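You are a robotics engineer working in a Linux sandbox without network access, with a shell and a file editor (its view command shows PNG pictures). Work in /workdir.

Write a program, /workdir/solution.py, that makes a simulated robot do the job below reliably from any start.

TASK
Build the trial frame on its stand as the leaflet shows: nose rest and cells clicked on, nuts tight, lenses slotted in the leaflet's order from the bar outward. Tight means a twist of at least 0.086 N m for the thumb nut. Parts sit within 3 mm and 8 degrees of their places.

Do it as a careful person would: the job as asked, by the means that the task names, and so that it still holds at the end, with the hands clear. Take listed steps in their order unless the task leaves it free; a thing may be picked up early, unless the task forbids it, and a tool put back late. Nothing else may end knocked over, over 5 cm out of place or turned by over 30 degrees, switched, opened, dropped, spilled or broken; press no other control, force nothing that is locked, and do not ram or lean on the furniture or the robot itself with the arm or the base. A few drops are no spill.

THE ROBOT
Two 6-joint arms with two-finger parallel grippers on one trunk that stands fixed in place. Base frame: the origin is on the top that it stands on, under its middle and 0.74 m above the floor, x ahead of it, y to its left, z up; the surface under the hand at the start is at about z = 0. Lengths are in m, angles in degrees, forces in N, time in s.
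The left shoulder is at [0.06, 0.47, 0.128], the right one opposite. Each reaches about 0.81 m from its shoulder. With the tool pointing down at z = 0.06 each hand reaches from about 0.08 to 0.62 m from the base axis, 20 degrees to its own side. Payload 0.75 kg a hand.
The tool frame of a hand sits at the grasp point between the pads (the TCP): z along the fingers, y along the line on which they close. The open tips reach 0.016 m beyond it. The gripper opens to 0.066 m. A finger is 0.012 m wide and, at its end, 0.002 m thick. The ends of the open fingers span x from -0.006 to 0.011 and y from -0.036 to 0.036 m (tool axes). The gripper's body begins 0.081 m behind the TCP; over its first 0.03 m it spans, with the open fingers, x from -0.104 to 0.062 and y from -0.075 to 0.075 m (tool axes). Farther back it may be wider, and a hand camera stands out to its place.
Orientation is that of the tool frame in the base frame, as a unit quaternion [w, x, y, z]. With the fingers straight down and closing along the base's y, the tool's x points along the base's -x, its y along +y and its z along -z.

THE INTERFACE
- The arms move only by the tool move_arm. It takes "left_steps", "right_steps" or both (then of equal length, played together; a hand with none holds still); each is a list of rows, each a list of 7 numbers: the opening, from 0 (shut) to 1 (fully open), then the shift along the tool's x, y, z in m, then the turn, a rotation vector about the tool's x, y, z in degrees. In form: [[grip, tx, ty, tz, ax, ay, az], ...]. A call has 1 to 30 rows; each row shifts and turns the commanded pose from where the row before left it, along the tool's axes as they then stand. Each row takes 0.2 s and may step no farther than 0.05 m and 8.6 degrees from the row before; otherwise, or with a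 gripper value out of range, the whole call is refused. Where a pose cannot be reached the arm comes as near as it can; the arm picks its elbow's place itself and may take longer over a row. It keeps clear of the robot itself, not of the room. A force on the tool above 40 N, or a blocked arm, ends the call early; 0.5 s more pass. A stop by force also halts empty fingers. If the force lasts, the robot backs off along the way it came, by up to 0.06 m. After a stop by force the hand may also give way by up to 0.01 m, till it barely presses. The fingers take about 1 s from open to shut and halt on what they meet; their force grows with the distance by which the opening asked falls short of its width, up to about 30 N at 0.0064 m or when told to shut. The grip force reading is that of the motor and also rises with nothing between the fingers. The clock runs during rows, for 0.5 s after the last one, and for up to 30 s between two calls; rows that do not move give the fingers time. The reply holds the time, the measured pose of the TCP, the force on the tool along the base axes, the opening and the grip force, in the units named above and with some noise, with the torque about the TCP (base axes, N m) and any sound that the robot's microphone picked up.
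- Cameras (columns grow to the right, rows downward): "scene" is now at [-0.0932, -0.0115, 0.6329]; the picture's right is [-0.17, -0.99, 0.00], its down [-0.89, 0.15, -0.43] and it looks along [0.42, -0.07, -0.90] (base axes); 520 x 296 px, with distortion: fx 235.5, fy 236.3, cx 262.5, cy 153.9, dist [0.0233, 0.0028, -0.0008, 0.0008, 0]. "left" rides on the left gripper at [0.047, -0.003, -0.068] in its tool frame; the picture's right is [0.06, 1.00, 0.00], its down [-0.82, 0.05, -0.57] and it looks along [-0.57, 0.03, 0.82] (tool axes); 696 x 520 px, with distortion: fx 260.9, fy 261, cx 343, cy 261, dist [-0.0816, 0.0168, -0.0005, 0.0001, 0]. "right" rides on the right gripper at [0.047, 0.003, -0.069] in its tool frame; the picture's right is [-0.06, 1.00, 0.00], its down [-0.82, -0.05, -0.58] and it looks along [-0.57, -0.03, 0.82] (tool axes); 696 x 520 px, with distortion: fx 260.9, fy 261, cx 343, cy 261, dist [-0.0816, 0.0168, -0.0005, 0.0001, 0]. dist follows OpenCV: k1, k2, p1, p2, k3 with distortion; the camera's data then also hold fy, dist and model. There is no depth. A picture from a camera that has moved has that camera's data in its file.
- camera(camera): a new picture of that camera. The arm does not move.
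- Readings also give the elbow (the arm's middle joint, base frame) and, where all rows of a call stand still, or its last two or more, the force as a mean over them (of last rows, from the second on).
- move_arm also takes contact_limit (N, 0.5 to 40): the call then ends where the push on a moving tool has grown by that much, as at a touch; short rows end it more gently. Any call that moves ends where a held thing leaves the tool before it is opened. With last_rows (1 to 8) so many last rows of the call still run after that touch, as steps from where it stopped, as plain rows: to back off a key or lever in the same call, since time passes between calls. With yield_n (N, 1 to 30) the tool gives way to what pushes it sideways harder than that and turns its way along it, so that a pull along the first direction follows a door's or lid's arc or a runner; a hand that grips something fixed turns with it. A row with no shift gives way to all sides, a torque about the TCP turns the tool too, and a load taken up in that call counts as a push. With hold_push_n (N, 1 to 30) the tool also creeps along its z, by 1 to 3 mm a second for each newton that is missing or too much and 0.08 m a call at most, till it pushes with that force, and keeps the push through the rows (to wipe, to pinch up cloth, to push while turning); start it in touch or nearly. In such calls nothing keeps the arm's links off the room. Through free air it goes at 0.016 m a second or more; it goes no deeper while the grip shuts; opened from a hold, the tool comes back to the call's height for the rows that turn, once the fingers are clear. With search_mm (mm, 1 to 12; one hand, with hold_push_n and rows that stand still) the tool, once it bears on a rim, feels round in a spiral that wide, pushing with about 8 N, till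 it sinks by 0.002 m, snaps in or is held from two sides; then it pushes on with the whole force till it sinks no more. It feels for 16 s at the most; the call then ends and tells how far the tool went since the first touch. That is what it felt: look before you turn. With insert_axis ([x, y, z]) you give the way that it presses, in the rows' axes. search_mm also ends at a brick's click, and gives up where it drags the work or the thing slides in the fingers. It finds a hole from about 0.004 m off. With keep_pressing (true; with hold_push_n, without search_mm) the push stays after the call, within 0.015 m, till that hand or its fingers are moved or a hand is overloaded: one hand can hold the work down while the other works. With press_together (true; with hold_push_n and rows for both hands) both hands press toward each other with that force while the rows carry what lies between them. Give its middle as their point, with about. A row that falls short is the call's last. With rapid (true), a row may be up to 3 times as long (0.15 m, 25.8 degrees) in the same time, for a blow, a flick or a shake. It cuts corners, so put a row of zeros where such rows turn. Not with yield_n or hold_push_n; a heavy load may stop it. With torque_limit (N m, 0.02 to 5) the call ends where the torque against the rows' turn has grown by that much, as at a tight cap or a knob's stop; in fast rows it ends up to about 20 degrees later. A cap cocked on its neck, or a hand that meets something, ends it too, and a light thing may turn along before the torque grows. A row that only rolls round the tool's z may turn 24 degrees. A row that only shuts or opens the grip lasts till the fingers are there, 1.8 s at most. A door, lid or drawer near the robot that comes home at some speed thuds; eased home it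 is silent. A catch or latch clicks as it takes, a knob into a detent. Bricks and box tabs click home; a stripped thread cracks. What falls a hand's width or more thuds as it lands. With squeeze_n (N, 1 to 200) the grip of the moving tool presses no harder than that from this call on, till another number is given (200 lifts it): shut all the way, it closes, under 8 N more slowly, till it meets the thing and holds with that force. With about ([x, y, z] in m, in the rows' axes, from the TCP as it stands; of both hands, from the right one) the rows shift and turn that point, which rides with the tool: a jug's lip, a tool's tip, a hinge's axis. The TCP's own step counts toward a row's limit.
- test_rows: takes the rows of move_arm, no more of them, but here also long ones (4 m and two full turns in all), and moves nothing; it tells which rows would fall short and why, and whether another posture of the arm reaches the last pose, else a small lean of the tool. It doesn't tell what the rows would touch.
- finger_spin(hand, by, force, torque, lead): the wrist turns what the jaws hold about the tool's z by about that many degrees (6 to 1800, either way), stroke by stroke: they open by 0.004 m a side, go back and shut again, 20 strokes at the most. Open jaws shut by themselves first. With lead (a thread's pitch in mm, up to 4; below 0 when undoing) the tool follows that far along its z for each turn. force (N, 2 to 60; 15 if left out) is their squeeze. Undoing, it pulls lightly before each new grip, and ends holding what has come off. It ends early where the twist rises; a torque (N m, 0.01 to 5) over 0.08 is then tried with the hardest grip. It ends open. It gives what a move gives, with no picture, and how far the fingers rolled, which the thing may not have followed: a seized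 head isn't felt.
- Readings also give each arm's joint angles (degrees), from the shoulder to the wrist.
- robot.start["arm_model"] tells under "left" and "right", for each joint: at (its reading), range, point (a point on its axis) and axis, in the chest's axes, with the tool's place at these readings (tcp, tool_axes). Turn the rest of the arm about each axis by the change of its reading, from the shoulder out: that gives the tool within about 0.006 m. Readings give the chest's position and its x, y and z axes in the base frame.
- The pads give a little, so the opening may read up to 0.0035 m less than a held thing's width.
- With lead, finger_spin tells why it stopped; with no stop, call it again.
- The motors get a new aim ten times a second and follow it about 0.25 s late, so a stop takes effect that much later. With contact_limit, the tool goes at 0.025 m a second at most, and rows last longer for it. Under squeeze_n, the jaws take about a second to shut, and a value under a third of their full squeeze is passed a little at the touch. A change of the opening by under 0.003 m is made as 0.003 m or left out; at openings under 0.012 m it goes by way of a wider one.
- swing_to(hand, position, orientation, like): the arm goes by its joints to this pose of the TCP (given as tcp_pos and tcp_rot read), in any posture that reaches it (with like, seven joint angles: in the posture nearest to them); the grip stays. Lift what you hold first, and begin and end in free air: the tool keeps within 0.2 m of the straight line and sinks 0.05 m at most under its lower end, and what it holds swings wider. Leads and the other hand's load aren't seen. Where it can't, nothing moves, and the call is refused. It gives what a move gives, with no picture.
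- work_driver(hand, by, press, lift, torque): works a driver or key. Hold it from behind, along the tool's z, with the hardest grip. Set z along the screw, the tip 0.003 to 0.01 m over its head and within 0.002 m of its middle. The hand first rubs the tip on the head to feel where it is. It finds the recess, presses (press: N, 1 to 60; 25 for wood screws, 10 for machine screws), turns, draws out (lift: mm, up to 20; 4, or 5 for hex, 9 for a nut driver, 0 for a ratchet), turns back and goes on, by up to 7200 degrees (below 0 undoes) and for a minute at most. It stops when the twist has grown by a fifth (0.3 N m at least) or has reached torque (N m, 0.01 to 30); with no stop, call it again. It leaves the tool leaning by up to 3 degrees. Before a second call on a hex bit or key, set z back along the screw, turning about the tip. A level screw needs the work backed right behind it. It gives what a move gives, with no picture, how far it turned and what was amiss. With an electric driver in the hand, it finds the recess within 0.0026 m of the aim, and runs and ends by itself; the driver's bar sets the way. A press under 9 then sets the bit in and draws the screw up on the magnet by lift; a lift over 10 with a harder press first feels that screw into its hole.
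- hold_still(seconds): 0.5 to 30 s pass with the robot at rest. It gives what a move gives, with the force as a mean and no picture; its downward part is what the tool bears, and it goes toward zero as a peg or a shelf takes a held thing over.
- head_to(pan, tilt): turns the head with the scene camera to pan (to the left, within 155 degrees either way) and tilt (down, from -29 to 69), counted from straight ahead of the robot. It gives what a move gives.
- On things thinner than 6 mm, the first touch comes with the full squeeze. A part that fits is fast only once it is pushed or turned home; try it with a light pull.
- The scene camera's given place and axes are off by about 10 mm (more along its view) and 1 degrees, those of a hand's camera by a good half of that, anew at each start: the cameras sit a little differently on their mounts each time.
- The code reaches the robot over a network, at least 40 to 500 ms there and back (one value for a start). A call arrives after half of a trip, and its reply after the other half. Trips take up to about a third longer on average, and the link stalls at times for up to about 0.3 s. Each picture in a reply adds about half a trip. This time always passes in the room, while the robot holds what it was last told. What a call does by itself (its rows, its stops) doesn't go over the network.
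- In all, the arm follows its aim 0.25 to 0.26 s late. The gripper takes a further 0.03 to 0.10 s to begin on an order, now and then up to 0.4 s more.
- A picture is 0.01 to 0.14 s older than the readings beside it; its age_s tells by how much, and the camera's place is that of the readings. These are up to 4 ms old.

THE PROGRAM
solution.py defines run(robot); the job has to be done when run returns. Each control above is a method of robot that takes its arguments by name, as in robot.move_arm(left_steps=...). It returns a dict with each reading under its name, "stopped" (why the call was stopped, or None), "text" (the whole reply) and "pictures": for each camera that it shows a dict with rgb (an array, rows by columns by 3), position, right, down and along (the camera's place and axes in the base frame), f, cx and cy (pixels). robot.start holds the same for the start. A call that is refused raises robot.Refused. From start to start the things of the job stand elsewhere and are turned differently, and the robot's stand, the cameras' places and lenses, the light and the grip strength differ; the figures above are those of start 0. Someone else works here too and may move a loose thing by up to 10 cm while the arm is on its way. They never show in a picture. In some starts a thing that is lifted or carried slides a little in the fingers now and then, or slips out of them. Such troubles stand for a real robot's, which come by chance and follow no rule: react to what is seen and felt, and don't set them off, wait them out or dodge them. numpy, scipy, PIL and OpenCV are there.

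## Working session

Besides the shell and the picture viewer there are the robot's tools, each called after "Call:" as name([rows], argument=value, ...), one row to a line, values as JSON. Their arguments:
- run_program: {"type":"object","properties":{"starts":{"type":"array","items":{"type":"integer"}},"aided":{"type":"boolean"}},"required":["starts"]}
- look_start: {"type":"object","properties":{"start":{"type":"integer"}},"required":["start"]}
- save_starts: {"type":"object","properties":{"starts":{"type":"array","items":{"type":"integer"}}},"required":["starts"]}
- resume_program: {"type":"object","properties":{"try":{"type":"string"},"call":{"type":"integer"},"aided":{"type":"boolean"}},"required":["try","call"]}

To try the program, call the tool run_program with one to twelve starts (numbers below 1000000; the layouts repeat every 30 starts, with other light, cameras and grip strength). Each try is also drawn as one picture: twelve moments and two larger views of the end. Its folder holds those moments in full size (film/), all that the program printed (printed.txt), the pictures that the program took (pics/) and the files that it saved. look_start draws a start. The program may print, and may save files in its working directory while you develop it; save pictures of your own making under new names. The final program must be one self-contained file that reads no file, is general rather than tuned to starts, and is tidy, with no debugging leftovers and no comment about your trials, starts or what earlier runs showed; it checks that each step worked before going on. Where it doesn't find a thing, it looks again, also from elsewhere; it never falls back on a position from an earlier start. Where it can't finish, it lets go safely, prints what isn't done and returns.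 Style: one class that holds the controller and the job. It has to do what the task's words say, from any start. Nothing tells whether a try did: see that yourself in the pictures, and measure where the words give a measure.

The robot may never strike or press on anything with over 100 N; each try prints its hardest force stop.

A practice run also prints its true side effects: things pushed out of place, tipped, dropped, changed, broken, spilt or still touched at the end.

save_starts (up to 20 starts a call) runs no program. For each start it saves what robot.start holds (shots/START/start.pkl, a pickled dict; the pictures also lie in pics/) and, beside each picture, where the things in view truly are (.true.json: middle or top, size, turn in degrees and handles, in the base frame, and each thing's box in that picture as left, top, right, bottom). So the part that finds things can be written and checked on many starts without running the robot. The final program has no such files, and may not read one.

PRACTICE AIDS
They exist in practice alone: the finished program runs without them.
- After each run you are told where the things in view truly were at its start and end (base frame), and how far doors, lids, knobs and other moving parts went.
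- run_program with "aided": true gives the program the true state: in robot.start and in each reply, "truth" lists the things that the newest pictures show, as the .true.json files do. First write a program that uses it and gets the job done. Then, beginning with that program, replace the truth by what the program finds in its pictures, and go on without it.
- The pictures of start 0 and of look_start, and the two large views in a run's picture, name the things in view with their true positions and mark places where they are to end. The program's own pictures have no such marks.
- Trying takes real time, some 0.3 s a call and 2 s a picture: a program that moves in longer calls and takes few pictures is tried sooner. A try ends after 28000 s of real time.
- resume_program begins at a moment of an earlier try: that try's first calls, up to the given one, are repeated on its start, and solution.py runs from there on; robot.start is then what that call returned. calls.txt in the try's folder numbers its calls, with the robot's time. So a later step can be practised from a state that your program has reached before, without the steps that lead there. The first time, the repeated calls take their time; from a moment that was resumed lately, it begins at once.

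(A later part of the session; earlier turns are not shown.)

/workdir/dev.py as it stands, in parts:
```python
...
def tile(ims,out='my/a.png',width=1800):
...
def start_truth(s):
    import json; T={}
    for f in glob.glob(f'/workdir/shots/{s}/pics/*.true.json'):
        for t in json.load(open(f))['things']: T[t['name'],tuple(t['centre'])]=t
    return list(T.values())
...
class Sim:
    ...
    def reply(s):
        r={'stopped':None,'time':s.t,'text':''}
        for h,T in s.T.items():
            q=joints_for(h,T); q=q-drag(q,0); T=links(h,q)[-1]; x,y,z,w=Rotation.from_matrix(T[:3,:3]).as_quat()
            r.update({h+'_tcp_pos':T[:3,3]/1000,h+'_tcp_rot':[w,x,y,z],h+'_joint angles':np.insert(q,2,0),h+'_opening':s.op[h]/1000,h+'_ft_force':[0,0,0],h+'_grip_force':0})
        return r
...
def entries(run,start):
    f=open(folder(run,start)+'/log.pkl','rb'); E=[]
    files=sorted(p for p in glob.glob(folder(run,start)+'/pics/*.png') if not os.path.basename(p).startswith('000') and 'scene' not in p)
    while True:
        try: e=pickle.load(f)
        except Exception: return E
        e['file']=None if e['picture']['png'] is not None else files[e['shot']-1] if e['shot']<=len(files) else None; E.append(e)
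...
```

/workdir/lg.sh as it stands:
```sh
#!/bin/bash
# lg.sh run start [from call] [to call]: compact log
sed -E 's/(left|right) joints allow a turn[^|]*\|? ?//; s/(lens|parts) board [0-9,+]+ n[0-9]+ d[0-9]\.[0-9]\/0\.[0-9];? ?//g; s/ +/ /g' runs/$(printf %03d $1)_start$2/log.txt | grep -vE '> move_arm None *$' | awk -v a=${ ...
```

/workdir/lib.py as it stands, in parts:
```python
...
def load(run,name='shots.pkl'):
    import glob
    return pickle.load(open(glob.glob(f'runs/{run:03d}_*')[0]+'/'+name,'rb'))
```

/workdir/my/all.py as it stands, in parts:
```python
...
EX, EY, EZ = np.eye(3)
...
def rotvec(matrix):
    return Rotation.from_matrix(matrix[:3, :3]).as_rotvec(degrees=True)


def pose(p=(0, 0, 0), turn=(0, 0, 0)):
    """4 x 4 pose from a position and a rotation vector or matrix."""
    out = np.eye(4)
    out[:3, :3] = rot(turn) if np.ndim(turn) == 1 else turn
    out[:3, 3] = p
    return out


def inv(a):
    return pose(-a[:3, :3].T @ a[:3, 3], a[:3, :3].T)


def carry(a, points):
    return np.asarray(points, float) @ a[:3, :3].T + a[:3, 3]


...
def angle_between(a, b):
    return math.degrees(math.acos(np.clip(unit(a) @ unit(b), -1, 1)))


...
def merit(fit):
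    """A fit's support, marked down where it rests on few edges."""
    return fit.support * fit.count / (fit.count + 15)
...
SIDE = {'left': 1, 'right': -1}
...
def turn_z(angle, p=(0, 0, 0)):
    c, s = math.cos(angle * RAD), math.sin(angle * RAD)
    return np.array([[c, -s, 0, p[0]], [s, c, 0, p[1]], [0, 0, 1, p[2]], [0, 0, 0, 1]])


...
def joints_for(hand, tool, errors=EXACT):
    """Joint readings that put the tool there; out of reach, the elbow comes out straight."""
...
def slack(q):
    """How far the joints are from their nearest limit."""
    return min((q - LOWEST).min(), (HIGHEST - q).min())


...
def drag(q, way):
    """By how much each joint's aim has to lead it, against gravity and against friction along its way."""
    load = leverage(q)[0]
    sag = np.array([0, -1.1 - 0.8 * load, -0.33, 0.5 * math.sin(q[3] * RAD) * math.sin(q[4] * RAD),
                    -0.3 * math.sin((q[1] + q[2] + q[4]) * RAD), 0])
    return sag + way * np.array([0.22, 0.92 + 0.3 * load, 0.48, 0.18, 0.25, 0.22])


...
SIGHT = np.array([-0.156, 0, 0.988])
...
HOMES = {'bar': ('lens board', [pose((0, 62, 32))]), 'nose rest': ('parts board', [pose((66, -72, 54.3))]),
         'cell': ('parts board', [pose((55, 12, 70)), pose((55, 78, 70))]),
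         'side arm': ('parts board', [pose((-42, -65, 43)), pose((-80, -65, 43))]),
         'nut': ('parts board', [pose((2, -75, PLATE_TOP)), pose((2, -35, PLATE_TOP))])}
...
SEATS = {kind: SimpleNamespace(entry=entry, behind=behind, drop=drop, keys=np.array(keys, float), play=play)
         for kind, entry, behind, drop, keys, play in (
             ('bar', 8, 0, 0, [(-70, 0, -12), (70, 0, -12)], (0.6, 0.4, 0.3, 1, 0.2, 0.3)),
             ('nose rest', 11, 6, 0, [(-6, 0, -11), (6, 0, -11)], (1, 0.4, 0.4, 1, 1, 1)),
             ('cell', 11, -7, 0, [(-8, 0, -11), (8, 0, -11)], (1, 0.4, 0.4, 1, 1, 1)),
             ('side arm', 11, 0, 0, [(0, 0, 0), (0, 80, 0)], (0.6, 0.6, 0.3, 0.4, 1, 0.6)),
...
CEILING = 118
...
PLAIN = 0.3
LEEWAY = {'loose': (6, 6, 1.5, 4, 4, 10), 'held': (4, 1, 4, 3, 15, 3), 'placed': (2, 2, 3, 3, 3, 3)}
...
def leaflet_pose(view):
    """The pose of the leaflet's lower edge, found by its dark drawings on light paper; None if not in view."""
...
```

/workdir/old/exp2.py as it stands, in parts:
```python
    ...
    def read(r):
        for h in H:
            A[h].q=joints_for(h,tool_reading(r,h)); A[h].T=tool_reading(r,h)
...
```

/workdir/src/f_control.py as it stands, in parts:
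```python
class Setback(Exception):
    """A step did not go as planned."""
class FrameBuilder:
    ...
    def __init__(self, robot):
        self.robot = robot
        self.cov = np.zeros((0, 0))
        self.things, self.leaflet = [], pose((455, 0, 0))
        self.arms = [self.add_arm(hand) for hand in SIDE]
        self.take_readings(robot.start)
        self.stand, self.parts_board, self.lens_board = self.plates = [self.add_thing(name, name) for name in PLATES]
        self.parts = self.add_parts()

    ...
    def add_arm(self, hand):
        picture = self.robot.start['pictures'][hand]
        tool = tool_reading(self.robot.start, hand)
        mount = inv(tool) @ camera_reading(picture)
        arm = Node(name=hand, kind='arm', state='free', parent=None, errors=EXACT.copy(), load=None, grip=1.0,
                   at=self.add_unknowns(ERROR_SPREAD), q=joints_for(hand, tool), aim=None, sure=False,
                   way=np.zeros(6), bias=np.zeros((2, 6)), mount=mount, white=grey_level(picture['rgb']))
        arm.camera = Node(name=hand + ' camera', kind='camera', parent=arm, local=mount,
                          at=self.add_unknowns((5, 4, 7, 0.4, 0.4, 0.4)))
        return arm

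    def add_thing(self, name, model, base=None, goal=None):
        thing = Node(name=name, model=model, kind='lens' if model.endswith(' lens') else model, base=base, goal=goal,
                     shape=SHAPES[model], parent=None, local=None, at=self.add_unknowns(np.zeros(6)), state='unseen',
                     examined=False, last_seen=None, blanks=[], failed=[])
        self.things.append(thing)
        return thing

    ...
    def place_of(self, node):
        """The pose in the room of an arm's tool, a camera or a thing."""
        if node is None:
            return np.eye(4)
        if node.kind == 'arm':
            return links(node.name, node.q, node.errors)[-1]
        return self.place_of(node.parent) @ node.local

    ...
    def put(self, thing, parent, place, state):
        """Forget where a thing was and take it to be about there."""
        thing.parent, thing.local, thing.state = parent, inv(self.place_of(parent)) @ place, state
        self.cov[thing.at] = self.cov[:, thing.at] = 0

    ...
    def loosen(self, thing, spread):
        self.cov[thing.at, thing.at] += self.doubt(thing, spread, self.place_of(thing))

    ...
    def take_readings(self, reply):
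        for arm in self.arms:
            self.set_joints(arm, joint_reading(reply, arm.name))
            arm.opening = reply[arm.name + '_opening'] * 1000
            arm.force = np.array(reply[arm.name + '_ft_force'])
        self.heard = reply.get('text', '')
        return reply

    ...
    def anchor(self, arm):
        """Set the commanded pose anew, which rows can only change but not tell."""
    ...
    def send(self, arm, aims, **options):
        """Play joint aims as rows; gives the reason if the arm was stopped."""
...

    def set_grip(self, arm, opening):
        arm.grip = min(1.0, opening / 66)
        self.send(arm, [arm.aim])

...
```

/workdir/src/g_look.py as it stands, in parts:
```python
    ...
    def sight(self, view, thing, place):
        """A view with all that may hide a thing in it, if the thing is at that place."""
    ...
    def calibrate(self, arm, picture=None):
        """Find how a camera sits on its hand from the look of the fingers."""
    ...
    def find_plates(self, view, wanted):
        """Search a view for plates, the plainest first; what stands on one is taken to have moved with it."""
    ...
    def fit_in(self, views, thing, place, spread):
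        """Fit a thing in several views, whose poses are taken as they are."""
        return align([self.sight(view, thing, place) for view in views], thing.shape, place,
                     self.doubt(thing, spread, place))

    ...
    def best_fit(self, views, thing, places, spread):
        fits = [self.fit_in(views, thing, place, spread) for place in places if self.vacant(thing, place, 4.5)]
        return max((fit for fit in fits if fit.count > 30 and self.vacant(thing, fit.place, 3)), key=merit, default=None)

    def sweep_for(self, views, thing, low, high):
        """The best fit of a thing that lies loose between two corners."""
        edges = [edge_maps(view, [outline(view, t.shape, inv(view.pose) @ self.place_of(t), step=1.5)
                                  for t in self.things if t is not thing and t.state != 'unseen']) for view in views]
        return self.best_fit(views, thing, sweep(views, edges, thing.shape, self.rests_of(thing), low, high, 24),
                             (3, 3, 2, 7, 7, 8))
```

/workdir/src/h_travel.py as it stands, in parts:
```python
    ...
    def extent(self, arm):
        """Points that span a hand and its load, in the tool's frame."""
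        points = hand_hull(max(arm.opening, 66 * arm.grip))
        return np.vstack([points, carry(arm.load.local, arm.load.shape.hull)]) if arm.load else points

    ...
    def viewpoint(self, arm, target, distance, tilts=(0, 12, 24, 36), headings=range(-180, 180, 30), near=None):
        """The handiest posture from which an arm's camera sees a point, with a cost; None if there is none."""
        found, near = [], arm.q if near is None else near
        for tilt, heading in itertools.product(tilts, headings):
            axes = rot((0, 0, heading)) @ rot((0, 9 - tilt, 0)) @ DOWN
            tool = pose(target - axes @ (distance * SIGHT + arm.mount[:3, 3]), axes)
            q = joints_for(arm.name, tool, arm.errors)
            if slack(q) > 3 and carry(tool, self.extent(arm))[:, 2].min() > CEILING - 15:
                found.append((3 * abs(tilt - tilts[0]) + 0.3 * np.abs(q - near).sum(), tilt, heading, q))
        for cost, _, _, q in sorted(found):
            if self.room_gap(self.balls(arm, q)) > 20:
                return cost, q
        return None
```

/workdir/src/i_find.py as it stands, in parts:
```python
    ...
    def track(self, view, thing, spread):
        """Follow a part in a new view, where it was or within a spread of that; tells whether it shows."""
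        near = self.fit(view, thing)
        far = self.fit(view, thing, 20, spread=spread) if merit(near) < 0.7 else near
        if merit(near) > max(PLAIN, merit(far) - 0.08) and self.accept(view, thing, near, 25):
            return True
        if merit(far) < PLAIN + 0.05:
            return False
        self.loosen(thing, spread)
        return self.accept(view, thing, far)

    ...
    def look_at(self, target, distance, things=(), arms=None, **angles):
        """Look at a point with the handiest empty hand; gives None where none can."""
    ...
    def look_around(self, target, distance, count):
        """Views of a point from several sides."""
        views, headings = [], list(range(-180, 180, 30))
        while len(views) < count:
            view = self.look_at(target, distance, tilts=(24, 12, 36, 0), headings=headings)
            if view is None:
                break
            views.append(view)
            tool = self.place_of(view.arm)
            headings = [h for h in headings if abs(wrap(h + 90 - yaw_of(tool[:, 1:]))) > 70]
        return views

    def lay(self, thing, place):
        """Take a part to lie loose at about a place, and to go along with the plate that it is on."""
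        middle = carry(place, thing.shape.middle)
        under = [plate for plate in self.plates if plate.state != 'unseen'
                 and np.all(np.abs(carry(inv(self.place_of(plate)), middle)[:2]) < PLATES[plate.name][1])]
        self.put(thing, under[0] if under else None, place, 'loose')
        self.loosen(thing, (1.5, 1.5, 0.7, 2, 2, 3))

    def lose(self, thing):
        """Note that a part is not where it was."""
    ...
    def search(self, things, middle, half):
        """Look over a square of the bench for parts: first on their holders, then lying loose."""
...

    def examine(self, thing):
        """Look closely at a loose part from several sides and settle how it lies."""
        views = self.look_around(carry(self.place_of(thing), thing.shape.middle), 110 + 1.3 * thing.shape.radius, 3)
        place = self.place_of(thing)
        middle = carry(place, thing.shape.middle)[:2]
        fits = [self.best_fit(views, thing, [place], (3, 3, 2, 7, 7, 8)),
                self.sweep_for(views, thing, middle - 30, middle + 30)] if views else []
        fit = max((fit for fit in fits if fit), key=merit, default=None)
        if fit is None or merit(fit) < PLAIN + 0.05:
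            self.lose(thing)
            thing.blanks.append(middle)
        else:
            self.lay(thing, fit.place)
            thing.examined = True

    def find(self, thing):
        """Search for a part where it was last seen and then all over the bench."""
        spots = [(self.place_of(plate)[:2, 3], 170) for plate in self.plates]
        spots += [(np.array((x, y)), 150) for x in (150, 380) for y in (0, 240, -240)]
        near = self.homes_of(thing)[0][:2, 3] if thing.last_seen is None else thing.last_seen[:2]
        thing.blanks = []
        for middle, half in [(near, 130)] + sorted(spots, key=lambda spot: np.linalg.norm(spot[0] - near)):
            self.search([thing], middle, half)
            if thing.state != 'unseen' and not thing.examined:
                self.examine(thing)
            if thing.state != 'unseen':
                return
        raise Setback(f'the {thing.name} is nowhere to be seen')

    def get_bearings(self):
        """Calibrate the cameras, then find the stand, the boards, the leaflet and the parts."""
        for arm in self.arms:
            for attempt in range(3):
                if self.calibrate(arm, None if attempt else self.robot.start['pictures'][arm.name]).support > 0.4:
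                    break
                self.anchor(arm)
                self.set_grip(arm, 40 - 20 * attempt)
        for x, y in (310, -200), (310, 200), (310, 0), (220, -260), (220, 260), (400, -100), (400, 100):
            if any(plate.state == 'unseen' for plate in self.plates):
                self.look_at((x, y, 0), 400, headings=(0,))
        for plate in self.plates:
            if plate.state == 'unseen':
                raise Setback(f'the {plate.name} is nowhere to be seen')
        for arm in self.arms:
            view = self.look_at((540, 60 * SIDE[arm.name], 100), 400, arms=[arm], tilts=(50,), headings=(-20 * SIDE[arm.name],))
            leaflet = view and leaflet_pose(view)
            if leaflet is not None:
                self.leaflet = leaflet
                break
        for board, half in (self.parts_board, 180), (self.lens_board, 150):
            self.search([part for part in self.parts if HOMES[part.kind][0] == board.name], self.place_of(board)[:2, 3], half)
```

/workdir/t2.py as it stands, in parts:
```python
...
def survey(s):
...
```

View /workdir/runs/018_start16/film.png

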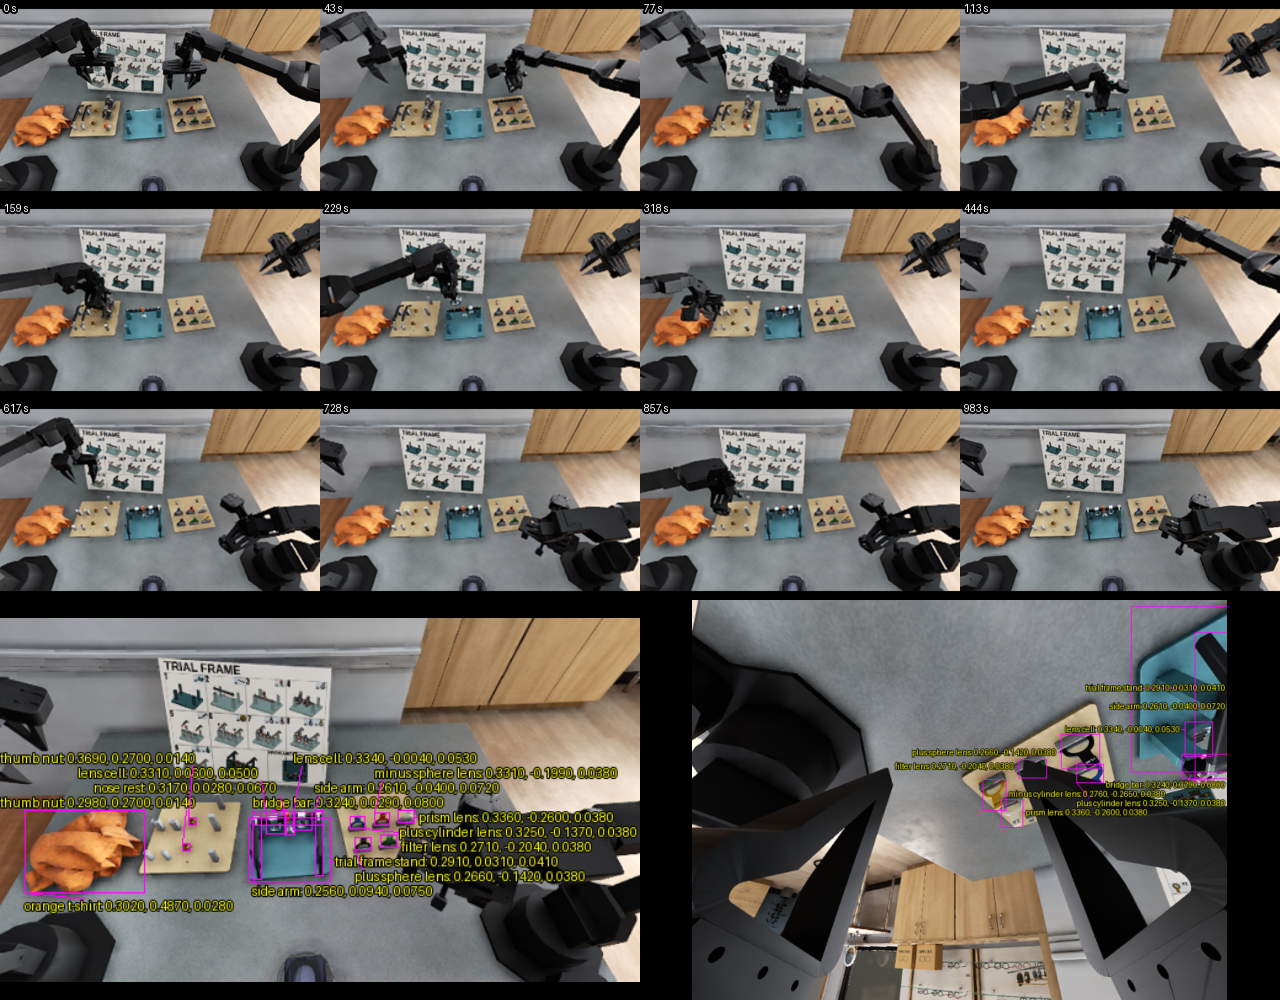

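```bash
cd /workdir && W=220 ./lg.sh 18 24 280 330; sed -n 1,12p runs/018_start24/calls.txt | cut -c1-200; ls runs/018_start24/states
```

```text
c282 aside [1.5]
c288 aside [0.5]
c289 opening 13.80
c291 #56 L stand 55 n232 d0.6/0.2; !lens board 50 n41; left nut 61,61 n42 d0.1/3.1
c291 PLAN left nut 0.0s
c291 INSERT left left nut [-70. 0. 3. 0. 0. 150.]
c293 #57 L stand 60 n448 d0.4/0.1; left nut 43,43 n42 d0.1/1.7; bar 39,42 n204 d1.0/0.5
c295 #58 L stand 58 n541 d0.2/0.1; left nut 50,51 n42 d0.0/0.6; bar 39,43 n212 d0.3/0.4
c300 aside [0.6]
c304 height 2.63
c305 #59 L stand 58 n591 d0.2/0.1; left nut 38,37 n42 d0.2/0.9; bar 35,42 n134 d0.2/0.1
c305 held off [ 0.6 0.5 2.9 -0.1 1.3 149.9]
c306 > finger_spin None fingers rolled: 430.0 | strokes: 4
c307 > finger_spin the grip shut on nothing fingers rolled: 0.0 | strokes: 0 | stopped: the grip shut on nothing
c308 > finger_spin the jaws are shut, and hold nothing fingers rolled: 0.0 | strokes: 0 | stopped: the jaws are shut, and hold nothing
c309 > finger_spin the jaws are shut, and hold nothing fingers rolled: 0.0 | strokes: 0 | stopped: the jaws are shut, and hold nothing
c311 > move_arm None left hand out of reach, approached as far as the arm can: row 17 (row 17: joint 6 at its end (1 is at the shoulder); short by 0.003 m and 3.0 degrees) | 
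c312 #60 L stand 63 n466 d0.5/0.1; bar 45,55 n242 d1.6/2.6; left nut 47,49 n57 d3.2/2.0
c312 placed off True [ 0.3 0.3 2.3 -0.8 -1.1 -0. ]
c312 EXAMINE right nut
c312 LOSE right nut
c312 FIND right nut
c312 SEARCH [right nut] [242.2 305.4] 130
c313 > move_arm None left hand out of reach, approached as far as the arm can: row 1 (row 1: joint 6 at its end (1 is at the shoulder); short by 0.001 m and 8.0 degrees) | 
c316 #61 L stand 65 n383 d0.4/0.1
c318 #62 L stand 67 n289 d0.7/0.1
c320 #63 L stand 63 n383 d0.6/0.1
c320 best right nut 24 0.58 [241.4 305.2 13.8] up [0. 0. 1.]
c320 EXAMINE right nut
c320 LOSE right nut
c320 SEARCH [right nut] [320. 267.5] 170
c322 #64 L stand 63 n526 d0.6/0.1; !lens board 19 n13
c324 #65 L 
c327 #66 L stand 68 n258 d0.1/0.1; 
c327 best right nut 24 0.04 [257.5 432.7 15. ] up [-0. 1. 0.]
c327 SEARCH [right nut] [150 240] 150
c329 #67 L stand 57 n256 d1.0/0.1; 
"solution.py", line 2050, in run
state is None: B.build()

"solution.py", line 1968, in build


"solution.py", line 1953, in fit_part


"solution.py", line 2041, in w
return getattr(FrameBuilder,name)(s,*a,**k)

"solution.py", line 1572, in find
Setback(f'the {thing.name} is nowhere to be seen')
right nut is nowhere to be seen

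1 2.3 s swing_to
2 4.3 s move_arm
3 4.3 s camera
4 7.3 s swing_to
5 9.5 s move_arm
6 9.6 s camera
7 13.7 s move_arm
8 13.8 s camera
9 18.4 s move_arm
10 18.5 s camera
11 25.2 s move_arm
12 26.7 s move_arm
106.pkl
118.pkl
149.pkl
161.pkl
19.pkl
193.pkl
207.pkl
228.pkl
246.pkl
272.pkl
291.pkl
43.pkl
59.pkl
73.pkl
```

```bash
cd /workdir && cat > my/d1.py <<'E'
exec(open('dev.py').read())
JOB={'bridge bar','lens cell','thumb nut','nose rest','side arm','minus sphere lens','plus sphere lens','minus cylinder lens','plus cylinder lens','filter lens','prism lens'}
for s in range(30):
    T=start_truth(s); J=[t for t in T if t['name'] in JOB]; o=[]
    for t in T:
        if t['name'] in JOB or any(k in t['name'] for k in('stand','board','leaflet','tray','rack')): continue
        P=turn_z(t['yaw'],np.array(t['centre'])*1000); h=np.array(t['size'])*500
        d=min((np.linalg.norm(np.maximum(np.abs(carry(inv(P),np.array(j['centre'])*1000))[:2]-h[:2],0)),j['name']) for j in J) if J else (0,'')
        o.append(f"{t['name']} h{P[2,3]+h[2]:.0f} d{d[0]:.0f}")
    print(s,'; '.join(o))
print(T[0])
E
python my/d1.py
```

```text
0 
1 
2 
3 
4 
5 
6 
7 
8 
9 
10 
11 
12 
13 
14 
15 
16 
17 
18 
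19 
20 
21 
22 
23 
24 
25 
26 
27 
28 
29 
{'name': 'trial frame stand', 'centre': [0.256, -0.023, 0.041], 'size': [0.184, 0.16, 0.082], 'yaw': 174.0, 'tilt': 0, 'foot_top_z': [0.0, 0.082], 'box': [98, -9, 347, 145]}
```

```bash
cd /workdir && time python t5.py 0 1 2 3 4 6 9 12 19 20 21 24
```

```text
0 [290.  13.] 15 bar:R0>0 rest:NOWAY(5s) cell:L0>0 cell:L3>H>H>0(10s) arm:L1>0 arm:L1>0 nut:L9>0 nut:L3>0 red:R3>0d9 bla:R4>0d9 yel:R3>0d9 blu:R3>0d9 gre:R3>0d9 whi:R3>0d9
1 [237. -29.] -12 bar:R1>0 rest:L19>T21 R36>60 cell:L0>0 cell:NOWAY arm:L1>0 arm:L1>0 nut:L4>0 nut:NOWAY red:R3>0d9 bla:R3>0d9 yel:R6>0d9 blu:R3>0d9 gre:R6>0d9 whi:R3>0d9
2 [344.  16.] 77 bar:R2>0 rest:L48>45 cell:L15>15 cell:L1>0 arm:L18>15 arm:L1>0 nut:L13>15 nut:L6>0 red:R4>0d9 bla:R18>15d9 yel:R3>0d9 blu:R18>15d9 gre:R4>0d9 whi:R18>15d9
3 [347.  19.] 74 bar:R15>15 rest:NOWAY cell:L2>H>H>30(7s) cell:L12>H>H>0(4s) arm:L1>0 arm:L0>0 nut:L14>15 nut:L2>0 red:R4>0d9 bla:R15>15d9 yel:R3>0d9 blu:R18>15d9 gre:R3>0d9 whi:R19>15d9
4 [236.  22.] -158 bar:R1>0 rest:L7>T6 L51>45 cell:L3>H>H>0(11s) cell:L1>H>H>0(10s) arm:L1>0 arm:L0>0 nut:L1>0 nut:L2>0 red:R12>15d8 bla:NOWAY yel:R13>15d9 blu:R3>0d9 gre:R17>15d9 whi:R3>0d9
6 [242. -76.] 156 bar:R3>0 rest:L2>T6 L51>45 cell:L15>15 cell:L4>H>0 arm:L29>30 arm:L14>0 nut:L13>15 nut:L3>0 red:R4>0d9 bla:R2>0d9 yel:R3>0d9 blu:R3>0d9 gre:R3>0d9 whi:R3>0d9
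9 [223. -30.] -174 bar:R1>0 rest:NOWAY cell:L18>H>0 cell:L13>H>0 arm:L13>15 arm:L1>0 nut:NOWAY nut:L1>0 red:R4>0d9 bla:R3>0d9 yel:R4>0d9 blu:R3>0d9 gre:R3>0d9 whi:R3>0d9
12 [320.  12.] -10 bar:R1>0 rest:L13>T9 R51>45 cell:L0>0 cell:L2>H>H>0(7s) arm:L1>0 arm:NOWAY nut:L4>0 nut:L7>15 red:R4>0d9 bla:R3>0d9 yel:R3>0d9 blu:R3>0d9 gre:R3>0d9 whi:R3>0d9
19 [333.  26.] 6 bar:R2>0 rest:NOWAY cell:L0>0 cell:L2>H>0 arm:L1>0 arm:L5>0 nut:L1>0 nut:NOWAY red:R3>0d9 bla:R3>0d9 yel:R2>0d9 blu:R3>0d9 gre:R3>0d9 whi:R3>0d9
20 [335.   9.] -92 bar:R1>0 rest:NOWAY cell:L19>H>H>0(5s) cell:L16>H>0 arm:L2>0 arm:L38>30 nut:L14>0 nut:L7>15 red:R4>0d9 bla:R3>0d9 yel:R4>0d9 blu:R3>0d9 gre:R8>0d9 whi:R3>0d9
21 [283. -38.] -93 bar:R2>0 rest:NOWAY cell:L0>0 cell:L0>0 arm:L1>0 arm:L13>H>15 nut:L3>0 nut:L18>15 red:R3>0d9 bla:R3>0d9 yel:R4>0d9 blu:R3>0d9 gre:R4>0d9 whi:R3>0d9
24 [316.  26.] -29 bar:R1>0 rest:L1>0 cell:L0>0 cell:L1>0 arm:L2>0 arm:L8>0 nut:L1>0 nut:L17>15 red:R4>0d9 bla:R3>0d9 yel:R4>0d9 blu:R3>0d9 gre:R4>0d9 whi:R3>0d9
real	4m32.658s
user	4m31.671s
sys	0m1.088s
```

```bash
cd /workdir && cat > my/d2.py <<'E'
exec(open('dev.py').read())
import collections
C=collections.Counter(t['name'] for s in range(30) for t in start_truth(s)); print(C)
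JOB={'bridge bar','lens cell','thumb nut','nose rest','side arm','minus sphere lens','plus sphere lens','minus cylinder lens','plus cylinder lens','filter lens','prism lens'}
for run,ss in (17,(0,1,2,3,4,6,9,12,19,20,21,24)),(18,(16,)):
  for s in ss:
    T={ (t['name'],tuple(t['centre'])):t for e in entries(run,s)[:12] for t in e['truth'] or []}.values()
    print(s,[(t['name'],t['centre'],t['size']) for t in T if t['name'] not in C])
E
python my/d2.py; ls shots/16/pics; grep -c shirt shots/16/pics/*.json
```

```text
Counter({'side arm': 60, 'lens cell': 60, 'thumb nut': 60, 'trial frame stand': 30, 'bridge bar': 30, 'minus sphere lens': 30, 'plus sphere lens': 30, 'minus cylinder lens': 30, 'plus cylinder lens': 30, 'filter lens': 30, 'prism lens': 30, 'nose rest': 30, 'trial lens board': 20, 'frame parts board': 10})
0 []
1 []
2 []
3 []
4 []
6 []
9 []
12 []
19 []
20 []
21 []
24 []
16 []
000_left.json
000_left.png
000_left.true.json
000_right.json
000_right.png
000_right.true.json
000_scene.json
000_scene.png
000_scene.true.json
shots/16/pics/000_left.json:0
shots/16/pics/000_left.true.json:0
shots/16/pics/000_right.json:0
shots/16/pics/000_right.true.json:0
shots/16/pics/000_scene.json:0
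shots/16/pics/000_scene.true.json:0
```

```bash
cd /workdir && cat > my/d3.py <<'E'
exec(open('dev.py').read())
ims=[]
for s in range(30):
    im=cv2.imread(f'shots/{s}/pics/000_scene.png'); im=cv2.resize(im,(390,222),interpolation=cv2.INTER_AREA); cv2.putText(im,str(s),(3,14),0,0.5,(255,0,255),1); ims.append(im)
tile(ims,width=2000)
E
python my/d3.py
```

```text
(no output)
```

View /workdir/my/a.png

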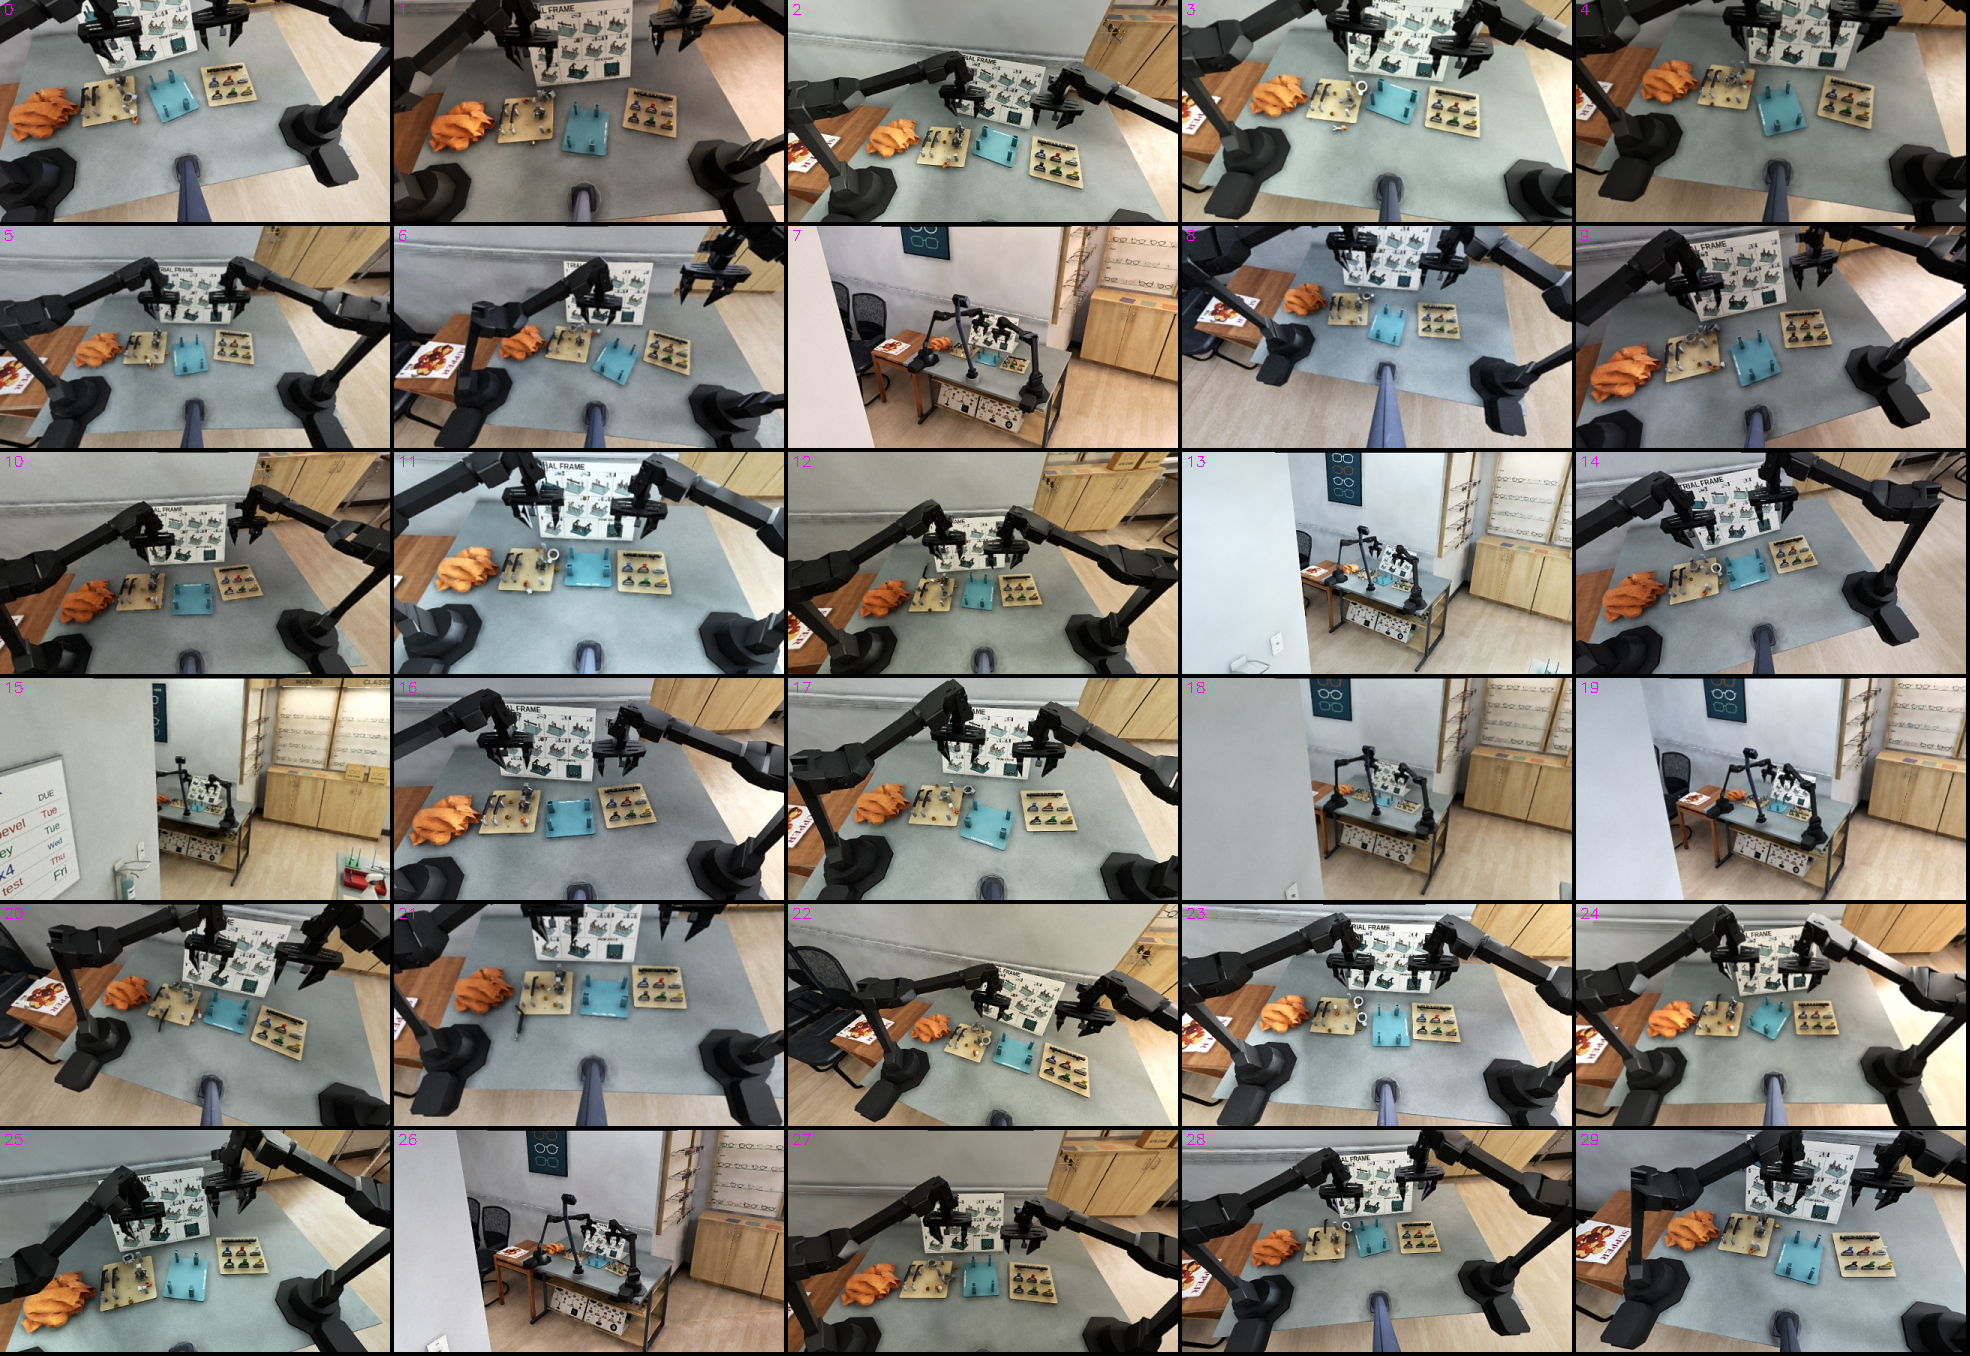

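```bash
cd /workdir && cp -r src old/src_ctx3 && python - <<'E'
import re
def sub(f,a,b,n=1):
    s=open(f).read(); assert s.count(a)>=1,(f,a); open(f,'w').write(s.replace(a,b) if n==0 else s.replace(a,b,n))
f='src/f_control.py'
sub(f,"""        self.things, self.leaflet = [], pose((455, 0, 0))
""","""        self.things, self.leaflet, self.heard = [], pose((455, 0, 0)), ''
""")
sub(f,"self.heard = reply.get('text', '')","self.heard += reply.get('text', '')")
sub(f,"examined=False, last_seen=None, blanks=[], failed=[])","examined=False, fast=False, last_seen=None, blanks=[], failed=[])")
sub(f,'''    def set_grip(self, arm, opening):''','''    def relax(self, arm):
        """Take the push off a hand, so that it stays where it is when it lets go."""
        arm.way, arm.wanted, arm.trim = arm.way / 2, arm.q, np.zeros(6)
        self.send(arm, [arm.q + drag(arm.q, arm.way) + arm.offset])

    def set_grip(self, arm, opening):''')
f='src/h_travel.py'
sub(f,'''            tool = pose(target - axes @ (distance * SIGHT + arm.mount[:3, 3]), axes)
            q = joints_for(arm.name, tool, arm.errors)
            if slack(q) > 3 and carry(tool, self.extent(arm))[:, 2].min() > CEILING - 15:
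''','''            tool, sight = pose(target - axes @ (distance * SIGHT + arm.mount[:3, 3]), axes), axes @ SIGHT
            too_low = max(0, CEILING - 15 - carry(tool, self.extent(arm))[:, 2].min())
            q = joints_for(arm.name, pose(too_low * sight / sight[2]) @ tool, arm.errors)
            if slack(q) > 3:
''')
f='src/i_find.py'
sub(f,"if merit(far) < PLAIN + 0.05:","if merit(far) < PLAIN + 0.05 or far.count < 1.5 * thing.shape.radius:")
sub(f,'''        views, headings = [], list(range(-180, 180, 30))
''','''        views, anchors, headings = [], [], list(range(-180, 180, 30))
''')
sub(f,'''            views.append(view)
            tool = self.place_of(view.arm)
''','''            views.append(view)
            plate = next((thing for thing in view.seen if thing in self.plates), None)
            anchors.append((plate, inv(self.place_of(plate)) @ view.pose))
            tool = self.place_of(view.arm)
''')
sub(f,'''> 70]
        return views
''','''> 70]
        for view, (plate, local) in zip(views, anchors):
            view.pose = self.place_of(plate) @ local
        return views
''')
s=open(f).read()
i=s.index('    def examine(self'); j=s.index('    def find(self')
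s=s[:i]+'''    def misfit(self, thing, place):
        """By how much a part at a place is off its seat: the shift of its middle, and its turn."""
        seat = self.place_of(thing.base) @ thing.goal
        off = inv(seat @ pose(thing.shape.middle)) @ place @ pose(thing.shape.middle)
        return off[:3, 3], angle_between(off[:3, 2], EZ) if thing.kind == 'nut' else np.linalg.norm(rotvec(off))

    def take_place(self, thing, place):
        """Take a part to be where it has been seen: on its seat, if not yet quite down, or loose."""
        shift, turn = self.misfit(thing, place) if thing.base.state != 'unseen' else (EZ, math.inf)
        if thing.fast or (turn < 10 and np.linalg.norm(shift[:2]) < 3.3 and -4 < shift[2] < SEATS[thing.kind].entry - 2):
            self.put(thing, thing.base, place, 'placed')
            self.loosen(thing, SEATS[thing.kind].play)
        else:
            self.lay(thing, place)
        thing.examined = True

    def examine(self, thing):
        """Look closely at a part from several sides and settle how it lies."""
        views = self.look_around(carry(self.place_of(thing), thing.shape.middle), 110 + 1.3 * thing.shape.radius, 3)
        place = self.place_of(thing)
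        middle = carry(place, thing.shape.middle)[:2]
        if not views:
            fits = []
        elif thing.state == 'placed':
            shifts = itertools.product((0,), (0, -7, 7), (0, 7))
            fits = [self.fit_in(views, thing, place @ pose(shift), LEEWAY['placed']) for shift in shifts]
        else:
            fits = [self.best_fit(views, thing, [place], (3, 3, 2, 7, 7, 8)),
                    self.sweep_for(views, thing, middle - 30, middle + 30)]
        fit = max((fit for fit in fits if fit), key=merit, default=None)
        if fit is None or merit(fit) < PLAIN:
            self.lose(thing)
            thing.blanks.append(middle)
        else:
            self.take_place(thing, fit.place)

'''+s[j:]
i=s.index('    def get_bearings(self')
s=s[:i]+'''    def survey(self):
        """Look over the bench from high up till the stand and both boards have shown."""
        for x, y in (310, -200), (310, 200), (310, 0), (220, -260), (220, 260), (400, -100), (400, 100), (180, 0):
            if all(plate.examined for plate in self.plates) and all(arm.examined for arm in self.arms):
                return
            view = self.look_at((x, y, 0), 400, arms=[arm for arm in self.arms if not arm.examined], headings=(0,))
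            if view:
                view.seen += self.find_plates(view, [p for p in self.plates if not p.examined and p not in view.seen])
                for node in view.seen + [view.arm] * bool(view.seen):
                    node.examined = True
        for plate in self.plates:
            if not plate.examined:
                raise Setback(f'the {plate.name} is nowhere to be seen')

    def get_bearings(self):
        """Calibrate the cameras, then find the stand, the boards, the leaflet and the parts."""
        for arm in self.arms:
            for attempt in range(3):
                if self.calibrate(arm, None if attempt else self.robot.start['pictures'][arm.name]).support > 0.4:
                    break
                self.anchor(arm)
                self.set_grip(arm, 40 - 20 * attempt)
        self.survey()
        for arm in self.arms:
            side = SIDE[arm.name]
            view = self.look_at((540, 60 * side, 100), 400, arms=[arm], tilts=(50,), headings=(-20 * side,))
            leaflet = view and leaflet_pose(view)
            if leaflet is not None:
                self.leaflet = leaflet
                break
        for board, half in (self.parts_board, 180), (self.lens_board, 150):
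            kept = [part for part in self.parts if HOMES[part.kind][0] == board.name]
            self.search(kept, self.place_of(board)[:2, 3], half)
'''
open(f,'w').write(s)
sub('src/f_control.py',"aim=None, sure=False,\n","aim=None, sure=False,\n                   examined=False,")
sub('src/f_control.py',"examined=False,                   way=","examined=False, way=")
E
sed -n 28,42p src/f_control.py; grep -n "def fit_in" -A4 src/g_look.py; python - <<'E'
import pickle
s=pickle.load(open('/workdir/shots/0/start.pkl','rb')); print([k for k in s])
E
```

```text
        picture = self.robot.start['pictures'][hand]
        tool = tool_reading(self.robot.start, hand)
        mount = inv(tool) @ camera_reading(picture)
        arm = Node(name=hand, kind='arm', state='free', parent=None, errors=EXACT.copy(), load=None, grip=1.0,
                   at=self.add_unknowns(ERROR_SPREAD), q=joints_for(hand, tool), aim=None, sure=False,
                   examined=False, way=np.zeros(6), bias=np.zeros((2, 6)), mount=mount, white=grey_level(picture['rgb']))
        arm.camera = Node(name=hand + ' camera', kind='camera', parent=arm, local=mount,
                          at=self.add_unknowns((5, 4, 7, 0.4, 0.4, 0.4)))
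        return arm

    def add_thing(self, name, model, base=None, goal=None):
        thing = Node(name=name, model=model, kind='lens' if model.endswith(' lens') else model, base=base, goal=goal,
                     shape=SHAPES[model], parent=None, local=None, at=self.add_unknowns(np.zeros(6)), state='unseen',
                     examined=False, fast=False, last_seen=None, blanks=[], failed=[])
        self.things.append(thing)
117:    def fit_in(self, views, thing, place, spread):
118-        """Fit a thing in several views, whose poses are taken as they are."""
119-        return align([self.sight(view, thing, place) for view in views], thing.shape, place,
120-                     self.doubt(thing, spread, place))
121-
['stopped', 'text', 'time', 'left_tcp_pos', 'left_tcp_rot', 'left_ft_force', 'left_torque', 'left_opening', 'left_grip_force', 'left_joint angles', 'left_elbow', 'right_tcp_pos', 'right_tcp_rot', 'right_ft_force', 'right_torque', 'right_opening', 'right_grip_force', 'right_joint angles', 'right_elbow', 'chest position', 'chest axes', 'head pan, tilt', 'pictures', 'arm_model']
```

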